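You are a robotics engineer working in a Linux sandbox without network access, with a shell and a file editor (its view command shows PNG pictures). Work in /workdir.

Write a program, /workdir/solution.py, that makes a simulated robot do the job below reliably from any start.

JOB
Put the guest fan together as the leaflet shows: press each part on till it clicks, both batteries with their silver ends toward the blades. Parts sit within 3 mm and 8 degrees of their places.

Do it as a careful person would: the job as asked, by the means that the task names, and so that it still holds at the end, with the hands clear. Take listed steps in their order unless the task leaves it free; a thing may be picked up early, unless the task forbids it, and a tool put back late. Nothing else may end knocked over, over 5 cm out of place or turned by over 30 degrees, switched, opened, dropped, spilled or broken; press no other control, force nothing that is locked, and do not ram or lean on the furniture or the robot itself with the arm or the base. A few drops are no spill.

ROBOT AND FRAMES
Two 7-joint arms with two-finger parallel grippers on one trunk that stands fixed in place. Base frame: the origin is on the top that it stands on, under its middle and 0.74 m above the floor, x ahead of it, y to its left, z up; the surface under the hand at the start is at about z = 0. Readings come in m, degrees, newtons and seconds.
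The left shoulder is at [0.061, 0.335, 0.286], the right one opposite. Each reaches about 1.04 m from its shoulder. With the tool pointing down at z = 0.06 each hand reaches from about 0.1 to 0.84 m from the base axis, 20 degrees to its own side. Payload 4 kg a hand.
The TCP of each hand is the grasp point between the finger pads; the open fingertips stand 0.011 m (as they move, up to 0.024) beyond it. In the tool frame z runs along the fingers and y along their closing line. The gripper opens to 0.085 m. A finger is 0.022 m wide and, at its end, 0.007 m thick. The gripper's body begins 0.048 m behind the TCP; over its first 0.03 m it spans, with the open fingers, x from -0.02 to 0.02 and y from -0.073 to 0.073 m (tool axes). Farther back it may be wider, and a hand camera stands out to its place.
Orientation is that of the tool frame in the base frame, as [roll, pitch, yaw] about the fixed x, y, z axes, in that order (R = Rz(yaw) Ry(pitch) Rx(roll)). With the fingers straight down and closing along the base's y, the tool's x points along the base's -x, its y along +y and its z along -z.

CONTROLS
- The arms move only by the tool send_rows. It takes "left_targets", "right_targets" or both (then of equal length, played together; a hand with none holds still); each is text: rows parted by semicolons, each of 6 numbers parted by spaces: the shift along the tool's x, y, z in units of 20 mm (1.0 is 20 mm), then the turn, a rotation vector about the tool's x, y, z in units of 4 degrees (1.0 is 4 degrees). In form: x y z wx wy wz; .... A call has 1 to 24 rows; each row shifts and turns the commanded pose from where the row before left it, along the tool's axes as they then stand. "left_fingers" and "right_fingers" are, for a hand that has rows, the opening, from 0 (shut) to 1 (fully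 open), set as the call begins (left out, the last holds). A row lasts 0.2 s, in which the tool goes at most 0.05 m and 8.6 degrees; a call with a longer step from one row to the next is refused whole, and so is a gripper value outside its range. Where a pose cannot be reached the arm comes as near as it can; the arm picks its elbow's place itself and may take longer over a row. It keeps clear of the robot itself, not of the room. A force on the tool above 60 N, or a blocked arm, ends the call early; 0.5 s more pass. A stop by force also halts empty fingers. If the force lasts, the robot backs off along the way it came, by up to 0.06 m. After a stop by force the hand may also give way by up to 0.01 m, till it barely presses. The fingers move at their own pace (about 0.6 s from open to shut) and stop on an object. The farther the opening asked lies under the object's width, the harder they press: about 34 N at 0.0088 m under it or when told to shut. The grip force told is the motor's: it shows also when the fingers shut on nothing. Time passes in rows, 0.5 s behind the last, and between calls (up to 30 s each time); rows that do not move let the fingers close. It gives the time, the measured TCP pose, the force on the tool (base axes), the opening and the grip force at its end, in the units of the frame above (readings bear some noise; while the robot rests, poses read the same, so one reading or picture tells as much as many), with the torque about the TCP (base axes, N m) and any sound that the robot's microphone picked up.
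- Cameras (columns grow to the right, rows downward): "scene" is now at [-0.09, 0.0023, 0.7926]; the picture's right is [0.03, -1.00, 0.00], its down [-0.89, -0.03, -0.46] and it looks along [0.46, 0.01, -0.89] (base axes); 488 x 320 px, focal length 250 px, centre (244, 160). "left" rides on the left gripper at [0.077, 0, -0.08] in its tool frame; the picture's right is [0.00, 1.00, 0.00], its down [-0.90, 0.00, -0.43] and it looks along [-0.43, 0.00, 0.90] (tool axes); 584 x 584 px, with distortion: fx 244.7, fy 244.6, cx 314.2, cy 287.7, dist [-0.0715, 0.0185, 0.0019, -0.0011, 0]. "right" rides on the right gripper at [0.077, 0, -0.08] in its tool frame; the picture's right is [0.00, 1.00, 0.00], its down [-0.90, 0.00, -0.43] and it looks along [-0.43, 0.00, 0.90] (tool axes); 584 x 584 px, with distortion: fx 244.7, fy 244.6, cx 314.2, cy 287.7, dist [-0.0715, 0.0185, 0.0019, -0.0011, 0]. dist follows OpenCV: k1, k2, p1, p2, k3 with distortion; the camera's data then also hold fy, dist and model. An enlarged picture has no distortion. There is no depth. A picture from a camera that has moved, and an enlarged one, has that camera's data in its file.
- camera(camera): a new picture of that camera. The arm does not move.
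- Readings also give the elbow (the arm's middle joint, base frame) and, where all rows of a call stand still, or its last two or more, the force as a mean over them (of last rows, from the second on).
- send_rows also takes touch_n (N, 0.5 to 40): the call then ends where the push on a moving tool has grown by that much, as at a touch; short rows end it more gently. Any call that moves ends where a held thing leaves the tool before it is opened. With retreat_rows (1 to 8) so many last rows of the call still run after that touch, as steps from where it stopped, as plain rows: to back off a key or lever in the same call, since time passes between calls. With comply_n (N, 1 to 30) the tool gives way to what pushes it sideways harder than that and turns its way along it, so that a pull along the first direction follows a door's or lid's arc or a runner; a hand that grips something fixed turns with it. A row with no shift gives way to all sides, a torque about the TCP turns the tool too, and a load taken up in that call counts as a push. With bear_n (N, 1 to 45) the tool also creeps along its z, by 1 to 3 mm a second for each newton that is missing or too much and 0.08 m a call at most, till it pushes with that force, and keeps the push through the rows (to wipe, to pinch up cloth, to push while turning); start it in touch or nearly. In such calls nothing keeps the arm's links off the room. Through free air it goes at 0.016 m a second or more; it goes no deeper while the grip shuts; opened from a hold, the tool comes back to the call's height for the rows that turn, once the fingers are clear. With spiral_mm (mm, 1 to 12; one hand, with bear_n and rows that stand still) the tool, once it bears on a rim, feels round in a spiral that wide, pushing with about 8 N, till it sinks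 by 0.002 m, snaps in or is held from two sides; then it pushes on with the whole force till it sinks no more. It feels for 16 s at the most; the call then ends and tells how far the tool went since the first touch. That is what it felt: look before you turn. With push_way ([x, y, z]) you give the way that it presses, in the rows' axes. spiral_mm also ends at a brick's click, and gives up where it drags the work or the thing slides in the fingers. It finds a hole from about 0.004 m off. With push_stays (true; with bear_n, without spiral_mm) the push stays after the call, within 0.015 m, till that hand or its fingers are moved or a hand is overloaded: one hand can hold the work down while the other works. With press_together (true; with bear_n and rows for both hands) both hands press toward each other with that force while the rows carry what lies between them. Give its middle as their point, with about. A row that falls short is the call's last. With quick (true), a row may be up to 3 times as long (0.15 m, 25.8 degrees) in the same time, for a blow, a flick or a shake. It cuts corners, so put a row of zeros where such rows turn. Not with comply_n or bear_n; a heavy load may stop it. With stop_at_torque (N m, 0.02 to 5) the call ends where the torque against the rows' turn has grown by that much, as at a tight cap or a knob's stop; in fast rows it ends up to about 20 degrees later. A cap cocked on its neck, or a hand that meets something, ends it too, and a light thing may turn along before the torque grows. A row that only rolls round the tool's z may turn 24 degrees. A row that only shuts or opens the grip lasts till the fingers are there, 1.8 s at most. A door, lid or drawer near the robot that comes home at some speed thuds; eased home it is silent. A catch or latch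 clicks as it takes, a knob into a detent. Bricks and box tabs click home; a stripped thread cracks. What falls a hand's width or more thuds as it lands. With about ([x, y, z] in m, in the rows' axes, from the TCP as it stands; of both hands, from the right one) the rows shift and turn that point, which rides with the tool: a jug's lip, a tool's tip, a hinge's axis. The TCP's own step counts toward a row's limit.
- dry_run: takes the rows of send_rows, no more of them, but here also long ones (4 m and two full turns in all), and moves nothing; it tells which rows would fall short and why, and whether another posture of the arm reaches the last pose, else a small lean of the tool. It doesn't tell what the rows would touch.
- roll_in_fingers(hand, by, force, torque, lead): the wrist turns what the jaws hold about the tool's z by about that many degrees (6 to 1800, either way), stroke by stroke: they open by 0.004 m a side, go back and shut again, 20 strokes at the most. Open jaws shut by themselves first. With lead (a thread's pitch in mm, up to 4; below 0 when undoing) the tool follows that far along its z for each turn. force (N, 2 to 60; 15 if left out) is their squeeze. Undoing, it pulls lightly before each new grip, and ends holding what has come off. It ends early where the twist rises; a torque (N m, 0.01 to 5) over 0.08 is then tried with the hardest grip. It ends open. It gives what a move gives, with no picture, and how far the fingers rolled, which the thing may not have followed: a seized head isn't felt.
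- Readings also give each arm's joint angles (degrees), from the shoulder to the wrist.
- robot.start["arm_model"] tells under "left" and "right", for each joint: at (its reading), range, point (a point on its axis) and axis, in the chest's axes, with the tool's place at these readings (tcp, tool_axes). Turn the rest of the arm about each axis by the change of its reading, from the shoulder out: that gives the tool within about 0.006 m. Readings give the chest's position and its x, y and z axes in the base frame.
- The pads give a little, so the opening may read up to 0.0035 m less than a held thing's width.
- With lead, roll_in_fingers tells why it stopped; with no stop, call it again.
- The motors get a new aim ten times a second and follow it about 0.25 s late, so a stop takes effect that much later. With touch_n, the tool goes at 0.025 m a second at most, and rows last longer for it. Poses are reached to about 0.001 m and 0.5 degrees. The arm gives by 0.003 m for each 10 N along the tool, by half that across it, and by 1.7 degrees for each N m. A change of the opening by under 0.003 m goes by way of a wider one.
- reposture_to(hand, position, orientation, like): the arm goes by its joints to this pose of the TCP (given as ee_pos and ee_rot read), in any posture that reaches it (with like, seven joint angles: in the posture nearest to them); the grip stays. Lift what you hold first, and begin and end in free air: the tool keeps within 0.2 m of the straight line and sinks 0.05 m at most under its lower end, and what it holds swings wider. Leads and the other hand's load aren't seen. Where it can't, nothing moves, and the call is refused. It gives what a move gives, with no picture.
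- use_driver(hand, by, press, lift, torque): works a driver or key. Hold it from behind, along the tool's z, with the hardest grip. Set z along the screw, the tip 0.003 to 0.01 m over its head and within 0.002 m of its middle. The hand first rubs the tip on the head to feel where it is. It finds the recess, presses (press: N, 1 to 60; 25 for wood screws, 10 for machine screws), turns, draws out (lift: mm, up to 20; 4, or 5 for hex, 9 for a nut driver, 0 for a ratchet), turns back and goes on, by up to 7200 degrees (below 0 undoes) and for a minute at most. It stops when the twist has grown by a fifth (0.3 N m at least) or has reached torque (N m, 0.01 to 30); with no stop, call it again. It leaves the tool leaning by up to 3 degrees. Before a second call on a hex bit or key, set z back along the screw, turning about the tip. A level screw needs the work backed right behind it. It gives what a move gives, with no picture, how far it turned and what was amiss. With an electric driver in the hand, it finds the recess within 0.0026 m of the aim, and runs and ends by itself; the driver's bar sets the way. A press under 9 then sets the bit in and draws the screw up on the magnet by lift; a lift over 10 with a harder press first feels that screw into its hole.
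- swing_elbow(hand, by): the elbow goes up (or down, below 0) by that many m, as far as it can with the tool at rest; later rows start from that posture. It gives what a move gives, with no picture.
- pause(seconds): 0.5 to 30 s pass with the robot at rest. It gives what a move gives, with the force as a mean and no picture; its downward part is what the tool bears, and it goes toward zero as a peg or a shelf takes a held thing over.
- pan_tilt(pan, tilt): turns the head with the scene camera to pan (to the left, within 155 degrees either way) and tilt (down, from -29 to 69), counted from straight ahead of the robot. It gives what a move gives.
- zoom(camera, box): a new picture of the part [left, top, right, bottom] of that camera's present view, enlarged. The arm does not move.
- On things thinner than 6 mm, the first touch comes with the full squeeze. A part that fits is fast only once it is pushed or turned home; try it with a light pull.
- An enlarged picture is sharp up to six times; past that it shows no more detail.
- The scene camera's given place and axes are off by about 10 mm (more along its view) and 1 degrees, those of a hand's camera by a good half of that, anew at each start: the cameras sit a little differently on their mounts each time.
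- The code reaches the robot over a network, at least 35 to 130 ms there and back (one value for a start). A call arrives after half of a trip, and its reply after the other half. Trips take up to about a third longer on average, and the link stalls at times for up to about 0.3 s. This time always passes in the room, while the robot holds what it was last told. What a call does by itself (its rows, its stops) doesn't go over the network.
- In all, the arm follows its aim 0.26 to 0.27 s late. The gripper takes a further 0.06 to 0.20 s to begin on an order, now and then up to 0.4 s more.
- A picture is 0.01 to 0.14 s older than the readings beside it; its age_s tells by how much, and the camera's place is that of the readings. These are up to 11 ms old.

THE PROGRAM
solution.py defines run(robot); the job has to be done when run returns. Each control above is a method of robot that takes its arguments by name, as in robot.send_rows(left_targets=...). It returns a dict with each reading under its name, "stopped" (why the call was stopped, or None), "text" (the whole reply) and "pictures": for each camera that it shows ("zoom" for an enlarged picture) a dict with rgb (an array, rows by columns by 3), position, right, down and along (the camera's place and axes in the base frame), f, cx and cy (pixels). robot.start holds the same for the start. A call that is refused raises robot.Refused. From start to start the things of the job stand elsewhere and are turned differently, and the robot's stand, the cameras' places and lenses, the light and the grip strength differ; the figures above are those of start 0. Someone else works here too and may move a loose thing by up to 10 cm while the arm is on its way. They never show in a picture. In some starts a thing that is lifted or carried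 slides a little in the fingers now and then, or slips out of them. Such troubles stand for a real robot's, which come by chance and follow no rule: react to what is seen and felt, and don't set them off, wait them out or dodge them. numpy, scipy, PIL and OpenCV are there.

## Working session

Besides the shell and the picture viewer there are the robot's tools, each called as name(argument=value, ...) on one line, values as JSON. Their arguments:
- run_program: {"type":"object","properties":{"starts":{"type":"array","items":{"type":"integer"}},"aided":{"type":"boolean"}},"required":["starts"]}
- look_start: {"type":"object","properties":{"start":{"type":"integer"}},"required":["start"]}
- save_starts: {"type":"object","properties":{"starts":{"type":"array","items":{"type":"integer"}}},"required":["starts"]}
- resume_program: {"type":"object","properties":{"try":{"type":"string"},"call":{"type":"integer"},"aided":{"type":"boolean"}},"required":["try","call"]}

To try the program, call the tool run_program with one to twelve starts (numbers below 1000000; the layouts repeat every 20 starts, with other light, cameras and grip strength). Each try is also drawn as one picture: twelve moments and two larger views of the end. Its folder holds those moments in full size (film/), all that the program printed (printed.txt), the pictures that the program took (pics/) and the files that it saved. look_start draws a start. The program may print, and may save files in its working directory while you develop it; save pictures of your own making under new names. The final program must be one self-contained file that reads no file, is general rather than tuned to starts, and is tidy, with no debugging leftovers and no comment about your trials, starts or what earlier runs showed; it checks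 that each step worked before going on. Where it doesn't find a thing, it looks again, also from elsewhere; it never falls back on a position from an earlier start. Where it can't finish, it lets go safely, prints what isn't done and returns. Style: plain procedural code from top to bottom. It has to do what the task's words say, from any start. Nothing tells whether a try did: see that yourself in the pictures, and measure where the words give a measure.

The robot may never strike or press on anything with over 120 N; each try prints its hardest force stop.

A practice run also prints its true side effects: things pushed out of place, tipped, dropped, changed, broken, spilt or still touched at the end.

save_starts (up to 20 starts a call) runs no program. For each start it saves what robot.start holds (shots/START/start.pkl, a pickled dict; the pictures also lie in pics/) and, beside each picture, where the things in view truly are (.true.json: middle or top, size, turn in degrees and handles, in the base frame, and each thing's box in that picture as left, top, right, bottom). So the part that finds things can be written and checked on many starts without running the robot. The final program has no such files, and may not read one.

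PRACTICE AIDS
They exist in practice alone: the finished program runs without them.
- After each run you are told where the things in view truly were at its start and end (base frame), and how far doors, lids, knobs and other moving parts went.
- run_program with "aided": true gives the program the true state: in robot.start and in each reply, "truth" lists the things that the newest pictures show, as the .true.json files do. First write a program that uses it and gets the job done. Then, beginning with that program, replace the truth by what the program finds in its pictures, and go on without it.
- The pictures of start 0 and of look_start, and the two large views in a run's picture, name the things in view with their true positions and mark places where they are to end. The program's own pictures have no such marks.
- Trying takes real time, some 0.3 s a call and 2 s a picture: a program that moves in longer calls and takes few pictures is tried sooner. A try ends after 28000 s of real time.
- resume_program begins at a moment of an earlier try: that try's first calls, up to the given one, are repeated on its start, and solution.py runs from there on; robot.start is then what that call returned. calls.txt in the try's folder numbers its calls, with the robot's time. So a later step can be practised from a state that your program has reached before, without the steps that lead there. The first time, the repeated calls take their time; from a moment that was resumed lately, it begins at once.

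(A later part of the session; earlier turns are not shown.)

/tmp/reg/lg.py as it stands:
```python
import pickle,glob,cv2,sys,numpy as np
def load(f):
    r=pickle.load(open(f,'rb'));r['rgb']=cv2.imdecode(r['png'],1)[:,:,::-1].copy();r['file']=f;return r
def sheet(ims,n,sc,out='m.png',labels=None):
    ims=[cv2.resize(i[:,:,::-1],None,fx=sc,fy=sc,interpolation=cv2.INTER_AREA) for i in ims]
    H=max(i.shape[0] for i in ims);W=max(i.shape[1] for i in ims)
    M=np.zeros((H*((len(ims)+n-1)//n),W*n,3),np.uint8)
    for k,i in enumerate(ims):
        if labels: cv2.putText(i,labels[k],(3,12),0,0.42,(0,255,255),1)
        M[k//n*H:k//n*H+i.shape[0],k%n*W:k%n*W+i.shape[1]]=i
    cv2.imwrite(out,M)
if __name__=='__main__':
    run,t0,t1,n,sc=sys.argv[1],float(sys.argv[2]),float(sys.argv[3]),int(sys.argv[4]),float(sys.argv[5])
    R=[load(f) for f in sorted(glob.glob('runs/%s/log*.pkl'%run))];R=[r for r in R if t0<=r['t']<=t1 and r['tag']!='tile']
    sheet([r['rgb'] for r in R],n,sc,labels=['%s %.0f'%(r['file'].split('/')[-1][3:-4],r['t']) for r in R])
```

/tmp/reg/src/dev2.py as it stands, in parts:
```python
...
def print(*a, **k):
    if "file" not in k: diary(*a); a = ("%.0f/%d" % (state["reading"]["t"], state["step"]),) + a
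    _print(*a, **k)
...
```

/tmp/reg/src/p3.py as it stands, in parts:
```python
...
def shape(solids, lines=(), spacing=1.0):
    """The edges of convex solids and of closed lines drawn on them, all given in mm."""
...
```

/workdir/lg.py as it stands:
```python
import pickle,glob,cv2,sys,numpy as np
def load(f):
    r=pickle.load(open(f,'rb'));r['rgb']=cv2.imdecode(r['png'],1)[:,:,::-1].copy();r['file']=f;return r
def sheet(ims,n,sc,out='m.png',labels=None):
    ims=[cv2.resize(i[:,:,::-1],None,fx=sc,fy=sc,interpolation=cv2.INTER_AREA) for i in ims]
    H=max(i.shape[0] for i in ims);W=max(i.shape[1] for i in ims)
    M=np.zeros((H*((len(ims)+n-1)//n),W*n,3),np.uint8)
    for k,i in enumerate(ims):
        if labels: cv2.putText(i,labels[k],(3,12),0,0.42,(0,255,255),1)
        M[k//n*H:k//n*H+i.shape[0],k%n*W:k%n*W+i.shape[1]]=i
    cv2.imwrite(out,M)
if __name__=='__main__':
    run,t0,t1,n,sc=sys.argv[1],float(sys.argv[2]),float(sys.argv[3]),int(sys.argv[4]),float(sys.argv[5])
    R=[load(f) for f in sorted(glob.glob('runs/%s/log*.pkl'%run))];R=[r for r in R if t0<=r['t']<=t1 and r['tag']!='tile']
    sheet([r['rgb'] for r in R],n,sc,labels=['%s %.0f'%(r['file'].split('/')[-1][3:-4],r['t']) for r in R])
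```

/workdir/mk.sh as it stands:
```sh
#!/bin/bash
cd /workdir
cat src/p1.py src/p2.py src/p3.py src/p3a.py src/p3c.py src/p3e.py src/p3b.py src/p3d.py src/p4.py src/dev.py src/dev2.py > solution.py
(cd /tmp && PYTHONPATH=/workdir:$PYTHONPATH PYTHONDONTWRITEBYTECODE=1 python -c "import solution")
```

run_program(starts=[200,201,202,203,204,205,206,207,208,209])

```text
start 200: the program ran to its end; ended at 534 s after 401 calls; force stops 0; side effects: none; picture: runs/044_start200/film.png
truly, at the start (base frame, m): fan body middle [0.274, 0.043, 0.013], turned -12.0 degrees; fan motor middle [0.2, 0.162, 0.015], turned -36.0 degrees; five-blade rotor middle [0.301, 0.343, 0.016], turned -105.0 degrees; rotor cap middle [0.451, 0.095, 0.006], turned 92.0 degrees; fan guard middle [0.436, 0.305, 0.021], turned -90.0 degrees; blue battery middle [0.361, -0.285, 0.012], turned -111.0 degrees; blue battery middle [0.466, -0.041, 0.007], turned -99.0 degrees; battery cover middle [0.31, -0.097, 0.009], turned -30.0 degrees; switch cap middle [0.46, -0.112, 0.006], turned 24.0 degrees; fan head tray middle [0.371, 0.295, 0.006], turned -90.0 degrees; guest fan leaflet middle [0.626, -0.011, 0.133], turned -91.0 degrees; fan handle tray middle [0.335, -0.306, 0.006], turned -92.0 degrees
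truly, at the end (base frame, m): fan body middle [0.275, 0.045, 0.013], turned -12.0 degrees; fan motor middle [0.204, 0.061, 0.019], turned -46.0 degrees; five-blade rotor middle [0.204, 0.057, 0.032], turned -94.0 degrees; rotor cap middle [0.204, 0.061, 0.044], turned 90.0 degrees; fan guard middle [0.204, 0.06, 0.037], turned -161.0 degrees; blue battery middle [0.308, 0.038, 0.019], turned -12.0 degrees; battery cover middle [0.336, 0.033, 0.021], turned -12.0 degrees; switch cap middle [0.267, 0.047, 0.018], turned 126.0 degrees
Trying again: the rotor cap has slid in the fingers
The fan is put together.

start 201: the program ran to its end; ended at 603 s after 433 calls; force stops 0; side effects: none; picture: runs/044_start201/film.png
truly, at the start (base frame, m): fan body middle [0.326, 0.059, 0.013], turned -2.0 degrees; fan motor middle [0.209, -0.11, 0.015], turned -151.0 degrees; five-blade rotor middle [0.284, 0.239, 0.016], turned 116.0 degrees; rotor cap middle [0.254, -0.045, 0.006], turned 21.0 degrees; fan guard middle [0.396, 0.313, 0.021], turned -75.0 degrees; blue battery middle [0.314, -0.156, 0.007], turned -122.0 degrees; blue battery middle [0.341, -0.332, 0.012], turned -8.0 degrees; battery cover middle [0.427, -0.345, 0.014], turned 109.0 degrees; switch cap middle [0.198, -0.211, 0.006], turned 142.0 degrees; fan head tray middle [0.336, 0.286, 0.006], turned -75.0 degrees; guest fan leaflet middle [0.645, -0.131, 0.133], turned -87.0 degrees; fan handle tray middle [0.371, -0.325, 0.006], turned -90.0 degrees
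truly, at the end (base frame, m): fan body middle [0.322, 0.06, 0.013], turned -2.0 degrees; fan motor middle [0.249, 0.063, 0.019], turned 170.0 degrees; five-blade rotor middle [0.248, 0.066, 0.032], turned 116.0 degrees; rotor cap middle [0.249, 0.063, 0.044], turned 20.0 degrees; fan guard middle [0.249, 0.063, 0.037], turned -136.0 degrees; blue battery middle [0.355, 0.06, 0.019], turned -2.0 degrees; battery cover middle [0.384, 0.059, 0.021], turned 179.0 degrees; switch cap middle [0.313, 0.061, 0.018], turned -131.0 degrees
Trying again: the motor has slid in the fingers
The fan is put together.

start 202: the program ran to its end; ended at 535 s after 398 calls; force stops 0; side effects: none; picture: runs/044_start202/film.png
truly, at the start (base frame, m): fan body middle [0.246, -0.062, 0.013], turned -18.0 degrees; fan motor middle [0.196, 0.06, 0.015], turned 146.0 degrees; five-blade rotor middle [0.218, 0.322, 0.016], turned -105.0 degrees; rotor cap middle [0.455, 0.269, 0.006], turned 112.0 degrees; fan guard middle [0.342, 0.296, 0.021], turned -90.0 degrees; blue battery middle [0.217, -0.292, 0.012], turned -152.0 degrees; blue battery middle [0.213, -0.336, 0.012], turned 7.0 degrees; battery cover middle [0.368, -0.227, 0.014], turned 39.0 degrees; switch cap middle [0.307, -0.301, 0.011], turned 65.0 degrees; fan handle tray middle [0.312, -0.286, 0.006], turned -89.0 degrees; guest fan leaflet middle [0.602, -0.03, 0.133], turned -93.0 degrees; fan head tray middle [0.277, 0.286, 0.006], turned -90.0 degrees
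truly, at the end (base frame, m): fan body middle [0.242, -0.06, 0.013], turned -18.0 degrees; fan motor middle [0.174, -0.038, 0.019], turned 143.0 degrees; five-blade rotor middle [0.172, -0.04, 0.032], turned -128.0 degrees; rotor cap middle [0.174, -0.038, 0.044], turned -26.0 degrees; fan guard middle [0.174, -0.038, 0.037], turned -153.0 degrees; battery cover middle [0.301, -0.08, 0.021], turned 161.0 degrees; switch cap middle [0.234, -0.058, 0.018], turned 169.0 degrees
Trying again: the rotor has slid in the fingers
The fan is put together.

start 203: the program ran to its end; ended at 737 s after 542 calls; force stops 0; side effects: none; picture: runs/044_start203/film.png
truly, at the start (base frame, m): fan body middle [0.401, -0.129, 0.013], turned -114.0 degrees; fan motor middle [0.17, 0.012, 0.015], turned 4.0 degrees; five-blade rotor middle [0.266, 0.195, 0.016], turned 100.0 degrees; rotor cap middle [0.275, -0.031, 0.006], turned 95.0 degrees; fan guard middle [0.397, 0.252, 0.021], turned -160.0 degrees; blue battery middle [0.315, -0.509, 0.012], turned -19.0 degrees; blue battery middle [0.151, -0.186, 0.007], turned 11.0 degrees; battery cover middle [0.199, -0.336, 0.009], turned -92.0 degrees; switch cap middle [0.271, -0.198, 0.006], turned -141.0 degrees; guest fan leaflet middle [0.654, -0.138, 0.133], turned -90.0 degrees; fan head tray middle [0.347, 0.195, 0.006], turned -80.0 degrees; fan handle tray middle [0.371, -0.425, 0.006], turned -90.0 degrees
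truly, at the end (base frame, m): fan body middle [0.404, -0.136, 0.013], turned -115.0 degrees; fan motor middle [0.436, -0.07, 0.019], turned -9.0 degrees; five-blade rotor middle [0.436, -0.067, 0.032], turned 88.0 degrees; rotor cap middle [0.436, -0.07, 0.044], turned 101.0 degrees; fan guard middle [0.436, -0.07, 0.037], turned 165.0 degrees; blue battery middle [0.39, -0.166, 0.019], turned -117.0 degrees; battery cover middle [0.378, -0.192, 0.021], turned -116.0 degrees; switch cap middle [0.408, -0.128, 0.018], turned -137.0 degrees
Trying again: the motor has slid in the fingers
Trying again: the motor has slid in the fingers
Trying again: the rotor is no longer where it was
Trying again: stopped in row 9 (left hand): the held thing left the tool; the commanded pose is now the measured one
The fan is put together.

start 204: the program ran to its end; ended at 484 s after 351 calls; force stops 0; side effects: none; picture: runs/044_start204/film.png
truly, at the start (base frame, m): fan body middle [0.44, -0.006, 0.013], turned -102.0 degrees; fan motor middle [0.261, 0.164, 0.02], turned -45.0 degrees; five-blade rotor middle [0.295, 0.308, 0.016], turned -84.0 degrees; rotor cap middle [0.184, -0.016, 0.006], turned -57.0 degrees; fan guard middle [0.451, 0.232, 0.021], turned -103.0 degrees; blue battery middle [0.196, -0.076, 0.007], turned -95.0 degrees; blue battery middle [0.351, -0.374, 0.012], turned 33.0 degrees; battery cover middle [0.323, -0.268, 0.014], turned 178.0 degrees; switch cap middle [0.334, -0.22, 0.011], turned -51.0 degrees; guest fan leaflet middle [0.653, -0.045, 0.133], turned -89.0 degrees; fan handle tray middle [0.346, -0.328, 0.006], turned -87.0 degrees; fan head tray middle [0.366, 0.278, 0.006], turned -84.0 degrees
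truly, at the end (base frame, m): fan body middle [0.445, 0.0, 0.013], turned -103.0 degrees; fan motor middle [0.461, 0.07, 0.02], turned 32.0 degrees; five-blade rotor middle [0.464, 0.069, 0.033], turned -37.0 degrees; rotor cap middle [0.461, 0.07, 0.045], turned 19.0 degrees; fan guard middle [0.461, 0.07, 0.037], turned -40.0 degrees; blue battery middle [0.437, -0.033, 0.019], turned -104.0 degrees; battery cover middle [0.43, -0.061, 0.021], turned -104.0 degrees; switch cap middle [0.447, 0.008, 0.018], turned -62.0 degrees
The fan is put together.

start 205: the program ran to its end; ended at 572 s after 413 calls; force stops 0; side effects: none; picture: runs/044_start205/film.png
truly, at the start (base frame, m): fan body middle [0.196, 0.05, 0.013], turned -90.0 degrees; fan motor middle [0.2, 0.393, 0.02], turned 119.0 degrees; five-blade rotor middle [0.38, 0.182, 0.011], turned -151.0 degrees; rotor cap middle [0.147, 0.352, 0.006], turned -138.0 degrees; fan guard middle [0.303, 0.395, 0.021], turned -163.0 degrees; blue battery middle [0.416, 0.018, 0.007], turned 47.0 degrees; blue battery middle [0.348, -0.138, 0.012], turned 50.0 degrees; battery cover middle [0.419, -0.215, 0.014], turned 76.0 degrees; switch cap middle [0.294, -0.3, 0.011], turned -71.0 degrees; fan handle tray middle [0.312, -0.226, 0.006], turned -91.0 degrees; guest fan leaflet middle [0.597, 0.06, 0.133], turned -93.0 degrees; fan head tray middle [0.321, 0.345, 0.006], turned -90.0 degrees
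truly, at the end (base frame, m): fan body middle [0.194, 0.047, 0.013], turned -90.0 degrees; fan motor middle [0.194, 0.119, 0.019], turned 137.0 degrees; five-blade rotor middle [0.192, 0.117, 0.032], turned -139.0 degrees; rotor cap middle [0.194, 0.119, 0.044], turned -31.0 degrees; fan guard middle [0.194, 0.119, 0.037], turned 107.0 degrees; blue battery middle [0.194, 0.013, 0.019], turned -90.0 degrees; blue battery middle [0.194, -0.044, 0.019], turned -90.0 degrees; battery cover middle [0.194, -0.015, 0.021], turned 90.0 degrees
The fan is put together.

start 206: the program ran to its end; ended at 608 s after 437 calls; force stops 0; side effects: none; picture: runs/044_start206/film.png
truly, at the start (base frame, m): fan body middle [0.377, -0.027, 0.013], turned 89.0 degrees; fan motor middle [0.185, -0.027, 0.015], turned 124.0 degrees; five-blade rotor middle [0.274, 0.251, 0.016], turned 145.0 degrees; rotor cap middle [0.513, 0.004, 0.006], turned -174.0 degrees; fan guard middle [0.422, 0.287, 0.021], turned -89.0 degrees; blue battery middle [0.486, -0.081, 0.007], turned -46.0 degrees; blue battery middle [0.297, -0.073, 0.007], turned -90.0 degrees; battery cover middle [0.455, -0.289, 0.014], turned -85.0 degrees; switch cap middle [0.202, -0.24, 0.006], turned -44.0 degrees; guest fan leaflet middle [0.648, -0.096, 0.133], turned -90.0 degrees; fan handle tray middle [0.375, -0.333, 0.006], turned -91.0 degrees; fan head tray middle [0.358, 0.275, 0.006], turned -89.0 degrees
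truly, at the end (base frame, m): fan body middle [0.377, -0.03, 0.013], turned 88.0 degrees; fan motor middle [0.374, -0.103, 0.019], turned 102.0 degrees; five-blade rotor middle [0.372, -0.101, 0.032], turned 143.0 degrees; rotor cap middle [0.374, -0.103, 0.044], turned 125.0 degrees; fan guard middle [0.374, -0.103, 0.037], turned -106.0 degrees; blue battery middle [0.378, 0.003, 0.019], turned 88.0 degrees; blue battery middle [0.381, 0.06, 0.019], turned 88.0 degrees; battery cover middle [0.379, 0.032, 0.021], turned -92.0 degrees; switch cap middle [0.377, -0.039, 0.018], turned -65.0 degrees
Trying again: the rotor is no longer where it was
The fan is put together.

start 207: the program ran to its end; ended at 470 s after 343 calls; force stops 0; side effects: none; picture: runs/044_start207/film.png
truly, at the start (base frame, m): fan body middle [0.304, -0.048, 0.013], turned -91.0 degrees; fan motor middle [0.112, -0.003, 0.015], turned 71.0 degrees; five-blade rotor middle [0.204, 0.326, 0.016], turned -90.0 degrees; rotor cap middle [0.232, 0.126, 0.006], turned -21.0 degrees; fan guard middle [0.346, 0.236, 0.021], turned -144.0 degrees; blue battery middle [0.403, -0.094, 0.007], turned -47.0 degrees; blue battery middle [0.29, -0.254, 0.012], turned 85.0 degrees; battery cover middle [0.375, -0.377, 0.014], turned -31.0 degrees; switch cap middle [0.148, -0.142, 0.006], turned -173.0 degrees; guest fan leaflet middle [0.542, 0.057, 0.133], turned -91.0 degrees; fan handle tray middle [0.321, -0.322, 0.006], turned -94.0 degrees; fan head tray middle [0.272, 0.289, 0.006], turned -90.0 degrees
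truly, at the end (base frame, m): fan body middle [0.305, -0.053, 0.013], turned -91.0 degrees; fan motor middle [0.307, 0.02, 0.019], turned 160.0 degrees; five-blade rotor middle [0.309, 0.022, 0.032], turned 37.0 degrees; rotor cap middle [0.307, 0.02, 0.044], turned 54.0 degrees; fan guard middle [0.306, 0.02, 0.037], turned -54.0 degrees; blue battery middle [0.304, -0.086, 0.019], turned -92.0 degrees; blue battery middle [0.303, -0.143, 0.019], turned -91.0 degrees; battery cover middle [0.303, -0.115, 0.021], turned 88.0 degrees; switch cap middle [0.305, -0.044, 0.018], turned -173.0 degrees
The fan is put together.

start 208: the program ran to its end; ended at 502 s after 368 calls; force stops 0; side effects: none; picture: runs/044_start208/film.png
truly, at the start (base frame, m): fan body middle [0.347, -0.019, 0.013], turned -84.0 degrees; fan motor middle [0.45, -0.015, 0.015], turned -168.0 degrees; five-blade rotor middle [0.244, 0.331, 0.016], turned -23.0 degrees; rotor cap middle [0.165, -0.136, 0.006], turned -135.0 degrees; fan guard middle [0.378, 0.287, 0.021], turned -179.0 degrees; blue battery middle [0.329, -0.252, 0.012], turned 179.0 degrees; blue battery middle [0.24, -0.12, 0.007], turned -122.0 degrees; battery cover middle [0.456, -0.339, 0.014], turned 105.0 degrees; switch cap middle [0.407, -0.345, 0.011], turned 125.0 degrees; guest fan leaflet middle [0.644, 0.022, 0.133], turned -85.0 degrees; fan head tray middle [0.33, 0.289, 0.006], turned -95.0 degrees; fan handle tray middle [0.34, -0.331, 0.006], turned -77.0 degrees
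truly, at the end (base frame, m): fan body middle [0.348, -0.021, 0.013], turned -84.0 degrees; fan motor middle [0.341, 0.051, 0.019], turned -41.0 degrees; five-blade rotor middle [0.344, 0.052, 0.032], turned 10.0 degrees; rotor cap middle [0.341, 0.051, 0.044], turned -115.0 degrees; fan guard middle [0.341, 0.051, 0.037], turned 150.0 degrees; blue battery middle [0.357, -0.111, 0.019], turned -84.0 degrees; blue battery middle [0.351, -0.054, 0.019], turned -84.0 degrees; battery cover middle [0.354, -0.082, 0.021], turned -84.0 degrees; switch cap middle [0.347, -0.012, 0.018], turned -63.0 degrees
Trying again: the guard has slid in the fingers
The fan is put together.

start 209: the program ran to its end; ended at 712 s after 519 calls; force stops 0; side effects: none; picture: runs/044_start209/film.png
truly, at the start (base frame, m): fan body middle [0.388, 0.141, 0.013], turned -87.0 degrees; fan motor middle [0.246, 0.193, 0.015], turned 83.0 degrees; five-blade rotor middle [0.279, 0.433, 0.016], turned -25.0 degrees; rotor cap middle [0.298, 0.259, 0.006], turned 172.0 degrees; fan guard middle [0.413, 0.417, 0.021], turned -92.0 degrees; blue battery middle [0.253, 0.077, 0.007], turned 144.0 degrees; blue battery middle [0.28, -0.301, 0.012], turned 161.0 degrees; battery cover middle [0.232, -0.17, 0.014], turned -91.0 degrees; switch cap middle [0.362, -0.146, 0.011], turned 111.0 degrees; fan head tray middle [0.348, 0.409, 0.006], turned -92.0 degrees; fan handle tray middle [0.34, -0.186, 0.006], turned -75.0 degrees; guest fan leaflet middle [0.634, 0.129, 0.133], turned -88.0 degrees
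truly, at the end (base frame, m): fan body middle [0.387, 0.14, 0.013], turned -87.0 degrees; fan motor middle [0.383, 0.212, 0.019], turned 165.0 degrees; five-blade rotor middle [0.382, 0.209, 0.032], turned -96.0 degrees; rotor cap middle [0.383, 0.212, 0.044], turned -94.0 degrees; fan guard middle [0.383, 0.212, 0.037], turned -133.0 degrees; blue battery middle [0.389, 0.106, 0.019], turned -87.0 degrees; battery cover middle [0.39, 0.078, 0.021], turned -87.0 degrees; switch cap middle [0.387, 0.148, 0.018], turned -132.0 degrees
Trying again: the cover has slid in the fingers
The fan is put together.
```

View /workdir/runs/044_start205/film.png

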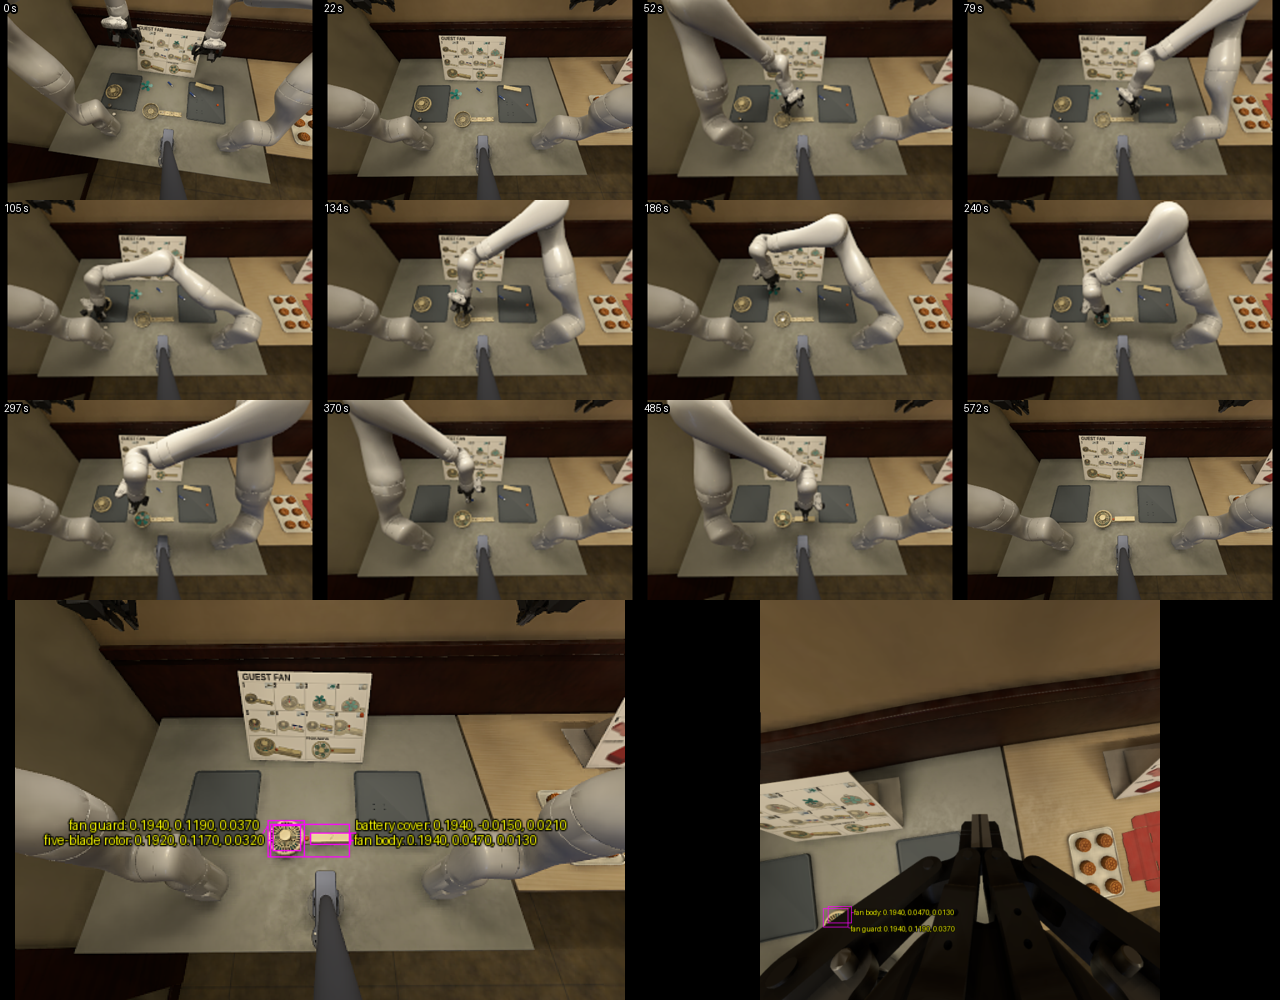

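```bash
cd /workdir; ls runs/044_start205 runs/044_start205/film; ls runs/044_start205/pics | tail -5; tail -5 runs/044_start205/calls.txt
```

```text
runs/044_start205:
calls.txt
film
film.png
pics
printed.txt
solution.py

runs/044_start205/film:
00_0s.png
01_22s.png
02_52s.png
03_79s.png
04_105s.png
05_134s.png
06_186s.png
07_240s.png
08_297s.png
09_370s.png
10_485s.png
11_572s.png
414_zoom.png
419_zoom.json
419_zoom.png
442_zoom.json
442_zoom.png
409 563.9 s send_rows
410 565.1 s send_rows
411 566.3 s send_rows
412 569.1 s send_rows
413 572.2 s reposture_to
```

```bash
cd /workdir && cat > endv.py <<'E'
import sys,glob,cv2,json,numpy as np,re
from lg import sheet
ims=[];lab=[]
for d in sorted(glob.glob('runs/%s_*'%sys.argv[1])):
    im=cv2.imread(sorted(glob.glob(d+'/film/*.png'))[-1])[:,:,::-1]
    h,w=im.shape[:2]
    ims.append(np.clip(cv2.resize(im[int(h*.38):int(h*.72),int(w*.33):int(w*.67)],(380,250),interpolation=cv2.INTER_CUBIC)*1.3,0,255).astype(np.uint8));lab.append(d[14:])
print(im.shape)
sheet(ims,4,1,labels=lab)
E
python endv.py 044; sed -n '/^def sheet/,/^if/p' lg.py
```

```text
(400, 640, 3)
def sheet(ims,n,sc,out='m.png',labels=None):
    ims=[cv2.resize(i[:,:,::-1],None,fx=sc,fy=sc,interpolation=cv2.INTER_AREA) for i in ims]
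    H=max(i.shape[0] for i in ims);W=max(i.shape[1] for i in ims)
    M=np.zeros((H*((len(ims)+n-1)//n),W*n,3),np.uint8)
    for k,i in enumerate(ims):
        if labels: cv2.putText(i,labels[k],(3,12),0,0.42,(0,255,255),1)
        M[k//n*H:k//n*H+i.shape[0],k%n*W:k%n*W+i.shape[1]]=i
    cv2.imwrite(out,M)
if __name__=='__main__':
```

View /workdir/m.png

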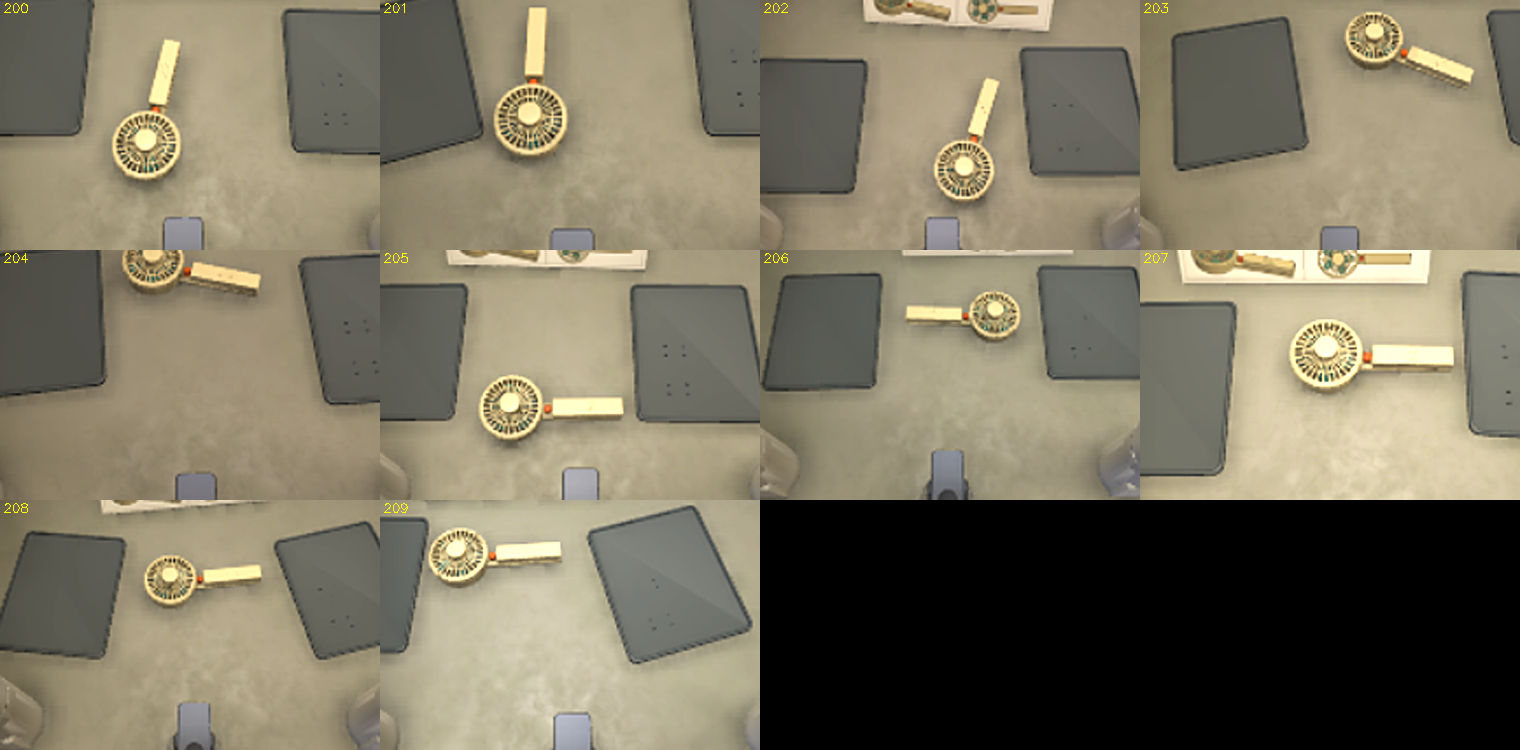

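```bash
cd /workdir && cat > batv.py <<'E'
import sys,glob,cv2,json,numpy as np,re
from lg import sheet
ims=[];lab=[]
for d in sorted(glob.glob('runs/%s_*'%sys.argv[1])):
    for f in sorted(glob.glob(d+'/pics/*_zoom.png'),key=lambda f:-int(f.split('/')[-1].split('_')[0])):
        j=json.load(open(f[:-3]+'json'))
        if j['position'][2]>0.45: continue
        im=cv2.imread(f)[:,:,::-1];h=cv2.cvtColor(np.ascontiguousarray(im),cv2.COLOR_RGB2HSV)
        m=((h[...,0]>100)&(h[...,0]<125)&(h[...,1]>120)&(h[...,2]>35)).astype(np.uint8)
        n,l,st,c=cv2.connectedComponentsWithStats(cv2.morphologyEx(m,cv2.MORPH_CLOSE,np.ones((5,5))))
        big=[i for i in range(1,n) if st[i,4]>500]
        if len(big)==2 and min(st[big,4])>0.4*max(st[big,4]):
            s=300/max(im.shape[:2]);ims.append(np.clip(cv2.resize(im,None,fx=s,fy=s,interpolation=cv2.INTER_AREA)*1.3,0,255).astype(np.uint8));lab.append(d[14:]+' '+f.split('/')[-1][:3]);break
sheet(ims,int(sys.argv[2]) if len(sys.argv)>2 else 5,1,labels=lab)
E
python batv.py 044
```

```text
(no output)
```

View /workdir/m.png

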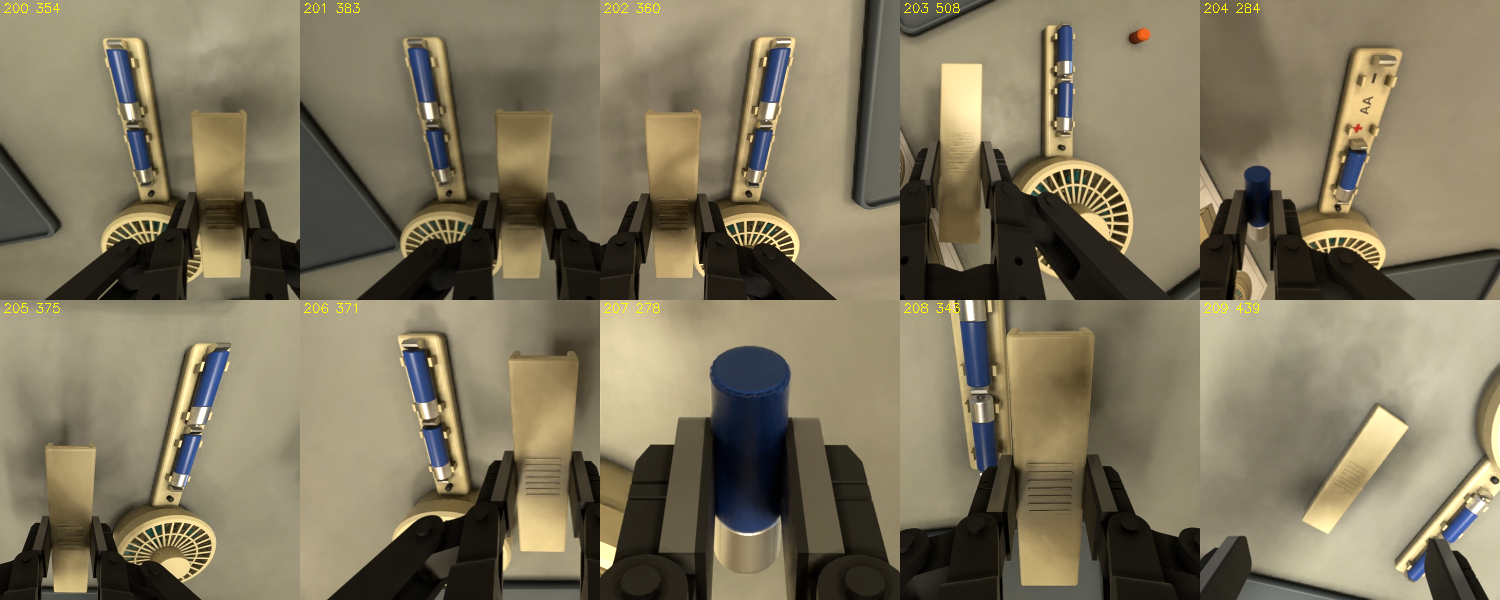

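```bash
cd /workdir && ./mk.sh
```

```text
(no output)
```

run_program(starts=[200,201,202,208,209], aided=true)

```text
start 200: the program ran to its end; ended at 1355 s after 961 calls; force stops 0; side effects: none; picture: runs/045_start200/film.png
truly, at the start (base frame, m): fan body middle [0.274, 0.043, 0.013], turned -12.0 degrees; fan motor middle [0.2, 0.162, 0.015], turned -36.0 degrees; five-blade rotor middle [0.301, 0.343, 0.016], turned -105.0 degrees; rotor cap middle [0.451, 0.095, 0.006], turned 92.0 degrees; fan guard middle [0.436, 0.305, 0.021], turned -90.0 degrees; blue battery middle [0.361, -0.285, 0.012], turned -111.0 degrees; blue battery middle [0.466, -0.041, 0.007], turned -99.0 degrees; battery cover middle [0.31, -0.097, 0.009], turned -30.0 degrees; switch cap middle [0.46, -0.112, 0.006], turned 24.0 degrees; fan head tray middle [0.371, 0.295, 0.006], turned -90.0 degrees; guest fan leaflet middle [0.626, -0.011, 0.133], turned -91.0 degrees; fan handle tray middle [0.335, -0.306, 0.006], turned -92.0 degrees
truly, at the end (base frame, m): fan body middle [0.274, 0.082, 0.013], turned -15.0 degrees; fan motor middle [0.204, 0.101, 0.019], turned -86.0 degrees; five-blade rotor middle [0.204, 0.098, 0.032], turned -97.0 degrees; rotor cap middle [0.204, 0.101, 0.044], turned 64.0 degrees; fan guard middle [0.204, 0.101, 0.037], turned -164.0 degrees; blue battery middle [0.307, 0.074, 0.019], turned -15.0 degrees; battery cover middle [0.334, 0.066, 0.021], turned -15.0 degrees; switch cap middle [0.308, 0.113, 0.007], turned -99.0 degrees
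95/0 Trying again: the motor is no longer where it was
555/7 Trying again: the switch cap does not click
605/7 Trying again: a finger came down on something beside the switch cap
668/7 Trying again: a finger came down on something beside the switch cap
722/7 Trying again: a finger came down on something beside the switch cap
786/7 Trying again: a finger came down on something beside the switch cap
838/7 Trying again: a finger came down on something beside the switch cap
904/7 Trying again: a finger came down on something beside the switch cap
956/7 Trying again: a finger came down on something beside the switch cap
1005/7 Trying again: a finger came down on something beside the switch cap
1067/7 Trying again: a finger came down on something beside the switch cap
1119/7 Trying again: a finger came down on something beside the switch cap
1186/7 Trying again: a finger came down on something beside the switch cap
1238/7 Trying again: a finger came down on something beside the switch cap
1287/7 Trying again: a finger came down on something beside the switch cap
1341/7 Trying again: a finger came down on something beside the switch cap
1355/7 Not fitted: switch cap

start 201: the program ran to its end; ended at 497 s after 354 calls; force stops 0; side effects: none; picture: runs/045_start201/film.png
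truly, at the start (base frame, m): fan body middle [0.326, 0.059, 0.013], turned -2.0 degrees; fan motor middle [0.209, -0.11, 0.015], turned -151.0 degrees; five-blade rotor middle [0.284, 0.239, 0.016], turned 116.0 degrees; rotor cap middle [0.254, -0.045, 0.006], turned 21.0 degrees; fan guard middle [0.396, 0.313, 0.021], turned -75.0 degrees; blue battery middle [0.314, -0.156, 0.007], turned -122.0 degrees; blue battery middle [0.341, -0.332, 0.012], turned -8.0 degrees; battery cover middle [0.427, -0.345, 0.014], turned 109.0 degrees; switch cap middle [0.198, -0.211, 0.006], turned 142.0 degrees; fan head tray middle [0.336, 0.286, 0.006], turned -75.0 degrees; guest fan leaflet middle [0.645, -0.131, 0.133], turned -87.0 degrees; fan handle tray middle [0.371, -0.325, 0.006], turned -90.0 degrees
truly, at the end (base frame, m): fan body middle [0.318, 0.061, 0.013], turned -2.0 degrees; fan motor middle [0.245, 0.063, 0.019], turned 177.0 degrees; five-blade rotor middle [0.244, 0.066, 0.032], turned 115.0 degrees; rotor cap middle [0.245, 0.063, 0.044], turned 19.0 degrees; fan guard middle [0.245, 0.063, 0.037], turned -136.0 degrees; blue battery middle [0.351, 0.06, 0.019], turned -2.0 degrees; battery cover middle [0.38, 0.059, 0.021], turned 178.0 degrees; switch cap middle [0.309, 0.061, 0.018], turned -129.0 degrees
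497/8 The fan is put together.

start 202: the program ran to its end; ended at 653 s after 495 calls; force stops 0; side effects: none; picture: runs/045_start202/film.png
truly, at the start (base frame, m): fan body middle [0.246, -0.062, 0.013], turned -18.0 degrees; fan motor middle [0.196, 0.06, 0.015], turned 146.0 degrees; five-blade rotor middle [0.218, 0.322, 0.016], turned -105.0 degrees; rotor cap middle [0.455, 0.269, 0.006], turned 112.0 degrees; fan guard middle [0.342, 0.296, 0.021], turned -90.0 degrees; blue battery middle [0.217, -0.292, 0.012], turned -152.0 degrees; blue battery middle [0.213, -0.336, 0.012], turned 7.0 degrees; battery cover middle [0.368, -0.227, 0.014], turned 39.0 degrees; switch cap middle [0.307, -0.301, 0.011], turned 65.0 degrees; fan handle tray middle [0.312, -0.286, 0.006], turned -89.0 degrees; guest fan leaflet middle [0.602, -0.03, 0.133], turned -93.0 degrees; fan head tray middle [0.277, 0.286, 0.006], turned -90.0 degrees
truly, at the end (base frame, m): fan body middle [0.244, -0.062, 0.013], turned -18.0 degrees; fan motor middle [0.175, -0.039, 0.019], turned 116.0 degrees; five-blade rotor middle [0.172, -0.038, 0.032], turned 155.0 degrees; rotor cap middle [0.175, -0.039, 0.044], turned -163.0 degrees; fan guard middle [0.175, -0.039, 0.037], turned 26.0 degrees; battery cover middle [0.303, -0.081, 0.021], turned 162.0 degrees; switch cap middle [0.236, -0.059, 0.018], turned 171.0 degrees
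106/0 Trying again: the motor has slid in the fingers
653/8 The fan is put together.

start 208: the program ran to its end; ended at 2922 s after 1695 calls; force stops 1, the hardest at 60 N; side effects: none; picture: runs/045_start208/film.png
truly, at the start (base frame, m): fan body middle [0.347, -0.019, 0.013], turned -84.0 degrees; fan motor middle [0.45, -0.015, 0.015], turned -168.0 degrees; five-blade rotor middle [0.244, 0.331, 0.016], turned -23.0 degrees; rotor cap middle [0.165, -0.136, 0.006], turned -135.0 degrees; fan guard middle [0.378, 0.287, 0.021], turned -179.0 degrees; blue battery middle [0.329, -0.252, 0.012], turned 179.0 degrees; blue battery middle [0.24, -0.12, 0.007], turned -122.0 degrees; battery cover middle [0.456, -0.339, 0.014], turned 105.0 degrees; switch cap middle [0.407, -0.345, 0.011], turned 125.0 degrees; guest fan leaflet middle [0.644, 0.022, 0.133], turned -85.0 degrees; fan head tray middle [0.33, 0.289, 0.006], turned -95.0 degrees; fan handle tray middle [0.34, -0.331, 0.006], turned -77.0 degrees
truly, at the end (base frame, m): fan body middle [0.343, -0.019, 0.013], turned -82.0 degrees; fan motor middle [0.396, 0.025, 0.012], turned -161.0 degrees; five-blade rotor middle [0.244, 0.331, 0.016], turned -23.0 degrees; rotor cap middle [0.165, -0.136, 0.006], turned -135.0 degrees; fan guard middle [0.378, 0.287, 0.021], turned -179.0 degrees; blue battery middle [0.329, -0.252, 0.012], turned 179.0 degrees; blue battery middle [0.24, -0.12, 0.007], turned -122.0 degrees; battery cover middle [0.456, -0.339, 0.014], turned 105.0 degrees; switch cap middle [0.407, -0.345, 0.011], turned 125.0 degrees
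93/0 Trying again: the motor is no longer where it was
148/0 Trying again: stopped in row 7 (left hand): the held thing left the tool; the commanded pose is now the measured one
305/0 Trying again: stopped in row 3 (left hand): the force on the tool passed its limit at 60 N (the readings are from after the stop); the commanded pose is now the measured one
534/0 Trying again: the motor is nowhere to be seen
746/0 Trying again: the motor is nowhere to be seen
972/0 Trying again: the motor is nowhere to be seen
1190/0 Trying again: the motor is nowhere to be seen
1385/0 Trying again: the motor is nowhere to be seen
1621/0 Trying again: the motor is nowhere to be seen
1835/0 Trying again: the motor is nowhere to be seen
2046/0 Trying again: the motor is nowhere to be seen
2259/0 Trying again: the motor is nowhere to be seen
2491/0 Trying again: the motor is nowhere to be seen
2702/0 Trying again: the motor is nowhere to be seen
2916/0 Trying again: the motor is nowhere to be seen
2922/0 Not fitted: motor, rotor, rotor cap, guard, battery, battery, cover, switch cap

start 209: the program ran to its end; ended at 680 s after 495 calls; force stops 0; side effects: none; picture: runs/045_start209/film.png
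truly, at the start (base frame, m): fan body middle [0.388, 0.141, 0.013], turned -87.0 degrees; fan motor middle [0.246, 0.193, 0.015], turned 83.0 degrees; five-blade rotor middle [0.279, 0.433, 0.016], turned -25.0 degrees; rotor cap middle [0.298, 0.259, 0.006], turned 172.0 degrees; fan guard middle [0.413, 0.417, 0.021], turned -92.0 degrees; blue battery middle [0.253, 0.077, 0.007], turned 144.0 degrees; blue battery middle [0.28, -0.301, 0.012], turned 161.0 degrees; battery cover middle [0.232, -0.17, 0.014], turned -91.0 degrees; switch cap middle [0.362, -0.146, 0.011], turned 111.0 degrees; fan head tray middle [0.348, 0.409, 0.006], turned -92.0 degrees; fan handle tray middle [0.34, -0.186, 0.006], turned -75.0 degrees; guest fan leaflet middle [0.634, 0.129, 0.133], turned -88.0 degrees
truly, at the end (base frame, m): fan body middle [0.386, 0.138, 0.013], turned -87.0 degrees; fan motor middle [0.382, 0.21, 0.019], turned 160.0 degrees; five-blade rotor middle [0.381, 0.207, 0.032], turned -97.0 degrees; rotor cap middle [0.382, 0.21, 0.044], turned -95.0 degrees; fan guard middle [0.382, 0.21, 0.037], turned -133.0 degrees; blue battery middle [0.388, 0.104, 0.019], turned -87.0 degrees; battery cover middle [0.39, 0.076, 0.021], turned -86.0 degrees; switch cap middle [0.386, 0.146, 0.018], turned 121.0 degrees
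440/5 Trying again: stopped in row 1 (left hand): the held thing left the tool; the commanded pose is now the measured one
680/8 The fan is put together.
```

```bash
cd /workdir && cp final_v1.py solution.py; for d in runs/045_*; do echo == $d; grep -E "held|Trying" $d/diary.txt | grep -B3 "Trying" | cut -c1-140; done
```

```text
== runs/045_start200
95 0 Trying again: the motor is no longer where it was
--
417 7 held switch cap 0.73 [ 0.   0.8 -0.1 -0.6] T[0.8 0.4 0.1] yaw25 tilt0 w14.2
424 7 held switch cap 0.64 [-0.   0.7 -0.  -0.5] T[-0.7  1.4  0.3] yaw25 tilt0 w14.2
431 7 held switch cap 0.64 [-0.   0.8 -0.1 -0.7] T[-0.9  1.4  0. ] yaw25 tilt0 w14.2
555 7 Trying again: the switch cap does not click
605 7 Trying again: a finger came down on something beside the switch cap
668 7 Trying again: a finger came down on something beside the switch cap
722 7 Trying again: a finger came down on something beside the switch cap
786 7 Trying again: a finger came down on something beside the switch cap
838 7 Trying again: a finger came down on something beside the switch cap
904 7 Trying again: a finger came down on something beside the switch cap
956 7 Trying again: a finger came down on something beside the switch cap
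1005 7 Trying again: a finger came down on something beside the switch cap
1067 7 Trying again: a finger came down on something beside the switch cap
1119 7 Trying again: a finger came down on something beside the switch cap
1186 7 Trying again: a finger came down on something beside the switch cap
1238 7 Trying again: a finger came down on something beside the switch cap
1287 7 Trying again: a finger came down on something beside the switch cap
1341 7 Trying again: a finger came down on something beside the switch cap
== runs/045_start201
== runs/045_start202
102 0 held motor 0.61 [ 0.9 -0.7  0.1  0.8] T[ 0.5 -1.1 -0.2] yaw147 tilt1 w24.0
106 0 held motor 0.45 [ 4.8 -1.  -0.2  0.8] T[1.  0.  4.3] yaw149 tilt1 w23.2
106 0 Trying again: the motor has slid in the fingers
== runs/045_start208
93 0 Trying again: the motor is no longer where it was
143 0 held motor 0.60 [-0.6 -0.8  0.  -0.6] T[-1.8 -0.6 -0.2] yaw-173 tilt0 w23.8
148 0 Trying again: stopped in row 7 (left hand): the held thing left the tool; the commanded pose is now the measured one
305 0 Trying again: stopped in row 3 (left hand): the force on the tool passed its limit at 60 N (the readings are from after the stop); the
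534 0 Trying again: the motor is nowhere to be seen
746 0 Trying again: the motor is nowhere to be seen
972 0 Trying again: the motor is nowhere to be seen
1190 0 Trying again: the motor is nowhere to be seen
1385 0 Trying again: the motor is nowhere to be seen
1621 0 Trying again: the motor is nowhere to be seen
1835 0 Trying again: the motor is nowhere to be seen
2046 0 Trying again: the motor is nowhere to be seen
2259 0 Trying again: the motor is nowhere to be seen
2491 0 Trying again: the motor is nowhere to be seen
2702 0 Trying again: the motor is nowhere to be seen
2916 0 Trying again: the motor is nowhere to be seen
== runs/045_start209
351 4 held battery 0.77 [ 0.1 -0.6  0.2  0.9] T[ 1.3 -0.6  0.1] yaw-0 tilt1 w13.6
394 5 held battery 0.77 [-0.1 -0.7 -0.3  0.1] T[ 0.  -1.  -0.3] yaw-0 tilt0 w50.0
437 5 held battery 0.68 [-0.2 -0.8  0.2  1.1] T[-1.  -0.1  0.4] yaw-1 tilt3 w14.1
440 5 Trying again: stopped in row 1 (left hand): the held thing left the tool; the commanded pose is now the measured one
```

```bash
cd /workdir && awk '$1>=405 && $1<=730' runs/045_start200/diary.txt | grep -v "found" | cut -c1-260
```

```text
409 7 fit switch cap [0.92] [ 460.  -111.5   -0. ] yaw-0.5 tilt0.0 T[ 0.  -0.5  0. ] yaw24 tilt0
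411 7 fit switch cap [0.88 0.73] [ 459.9 -111.5   -0.1] yaw-0.5 tilt0.0 T[ 0.1 -0.5  0.1] yaw24 tilt0
417 7 held switch cap 0.73 [ 0.   0.8 -0.1 -0.6] T[0.8 0.4 0.1] yaw25 tilt0 w14.2
424 7 fit body [0.77] [203.3  63.2   0. ] yaw-12.6 tilt0.0 T[-0.7 -2.4 -0. ] yaw1 tilt0
424 7 held switch cap 0.64 [-0.   0.7 -0.  -0.5] T[-0.7  1.4  0.3] yaw25 tilt0 w14.2
424 7 skim 44 [ 62. -86.  63.]
431 7 held switch cap 0.64 [-0.   0.8 -0.1 -0.7] T[-0.9  1.4  0. ] yaw25 tilt0 w14.2
438 7 poke 1.7 right [ 0.52 -0.   -0.86]
459 7 fit body [0.79] [202.6  62.    0. ] yaw-12.3 tilt0.0 T[-0.4 -1.  -0. ] yaw0 tilt0
483 7 pressed False right -0.1:1,-0,3 -0.3:-0,-1,5 -0.3:0,-2,5 -0.4:-0,-2,7 -0.5:0,-2,10 -0.6:-1,-3,11 -0.6:-1,-3,14 -0.7:-1,-3,16 -0.8:-2,-5,18 -0.8:-2,-5,20 -0.9:-2,-5,22 -0.9:-2,-6,25 -0.9:-2,-5,26 -1.0:-2,-7,29
492 7 fit body [0.79] [202.7  62.1  -0. ] yaw-12.1 tilt0.0 T[-0.4 -1.2  0. ] yaw0 tilt0
516 7 pressed False right 0.3:-0,-0,2 0.1:0,-1,6 0.0:-0,-2,7 0.0:-1,-1,7 -0.2:-1,-3,11 -0.2:-1,-3,11 -0.2:-1,-3,14 -0.2:-1,-3,15 -0.3:-2,-3,17 -0.4:-2,-5,19 -0.4:-2,-4,21 -0.5:-2,-6,25 -0.5:-2,-7,26 -0.6:-2,-6,28 -0.6:-2,-6,30
525 7 fit body [0.79] [202.8  61.9  -0. ] yaw-11.9 tilt0.0 T[0.2 0.2 0. ] yaw-0 tilt0
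553 7 pressed False right -0.3:1,1,1 -0.5:1,0,3 -0.6:1,-1,6 -0.7:-0,-2,8 -0.7:0,-1,10 -0.8:0,-3,12 -0.8:-1,-3,15 -0.7:-1,-3,17 -0.7:-1,-5,19 -0.8:-1,-5,20 -0.8:-0,-4,23 -0.8:-1,-6,25 -0.9:-1,-7,26 -0.9:-1,-7,30
554 7 heard: pop 1
555 7 Trying again: the switch cap does not click
558 7 swing right [ 0.3349 -0.2822  0.5991] 0.22
584 7 fit body [0.77] [201.7  62.2   0. ] yaw-11.8 tilt0.0 T[ 1.4  0.2 -0. ] yaw-0 tilt0
584 7 survey [202.  62.   0.] [('tray', [371, 302, 0]), ('tray', [334, -324, 0]), ('switch cap', [308, 71, 0])]
594 7 fit fallen switch cap [0.68] [311.3  70.4   7.2] yaw-174.6 tilt87.7 
594 7 plan switch cap 29.8 right ('tipped', array([ 0.94,  0.  , -0.34]), 0, 0.002) 0 stopover
603 7 fit switch cap [0.78] [311.3  70.3   7.2] yaw-174.6 tilt87.7 T[ -6.3  -0.3 -10.2] yaw89 tilt88
605 7 Trying again: a finger came down on something beside the switch cap
634 7 fit body [0.77] [201.9  62.3  -0. ] yaw-11.8 tilt0.0 T[1.2 0.1 0. ] yaw-0 tilt0
634 7 survey [202.  62.  -0.] [('tray', [371, 309, 0]), ('tray', [333, -323, 0]), ('switch cap', [308, 72, 0])]
644 7 fit fallen switch cap [0.71] [311.2  70.4   6.9] yaw-174.8 tilt87.7 
644 7 plan switch cap 30.3 left ('tipped', array([-0.98,  0.  , -0.17]), 0.004, 0.0035) 180 stopover
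666 7 fit switch cap [0.8] [310.7  70.6   6.9] yaw-174.8 tilt87.7 T[-5.7 -0.6 -9.9] yaw89 tilt88
668 7 Trying again: a finger came down on something beside the switch cap
698 7 fit body [0.76] [199.6  67.2   0. ] yaw-10.9 tilt0.0 T[ 0.3 -0.3  0. ] yaw-0 tilt0
698 7 survey [200.  67.   0.] [('tray', [371, 302, 0]), ('tray', [335, -324, 0]), ('switch cap', [309, 71, 0])]
710 7 fit fallen switch cap [0.69] [311.3  70.6   7. ] yaw-175.7 tilt87.8 
710 7 plan switch cap 30.2 right ('tipped', array([-0.98,  0.  , -0.17]), 0.004, 0.0035) 180 stopover
715 7 swing right [ 0.3184 -0.1919  0.5867] 0.17
720 7 fit switch cap [0.56] [310.9  71.    7. ] yaw-175.7 tilt87.8 T[ -5.9  -1.  -10. ] yaw89 tilt88
722 7 Trying again: a finger came down on something beside the switch cap
```

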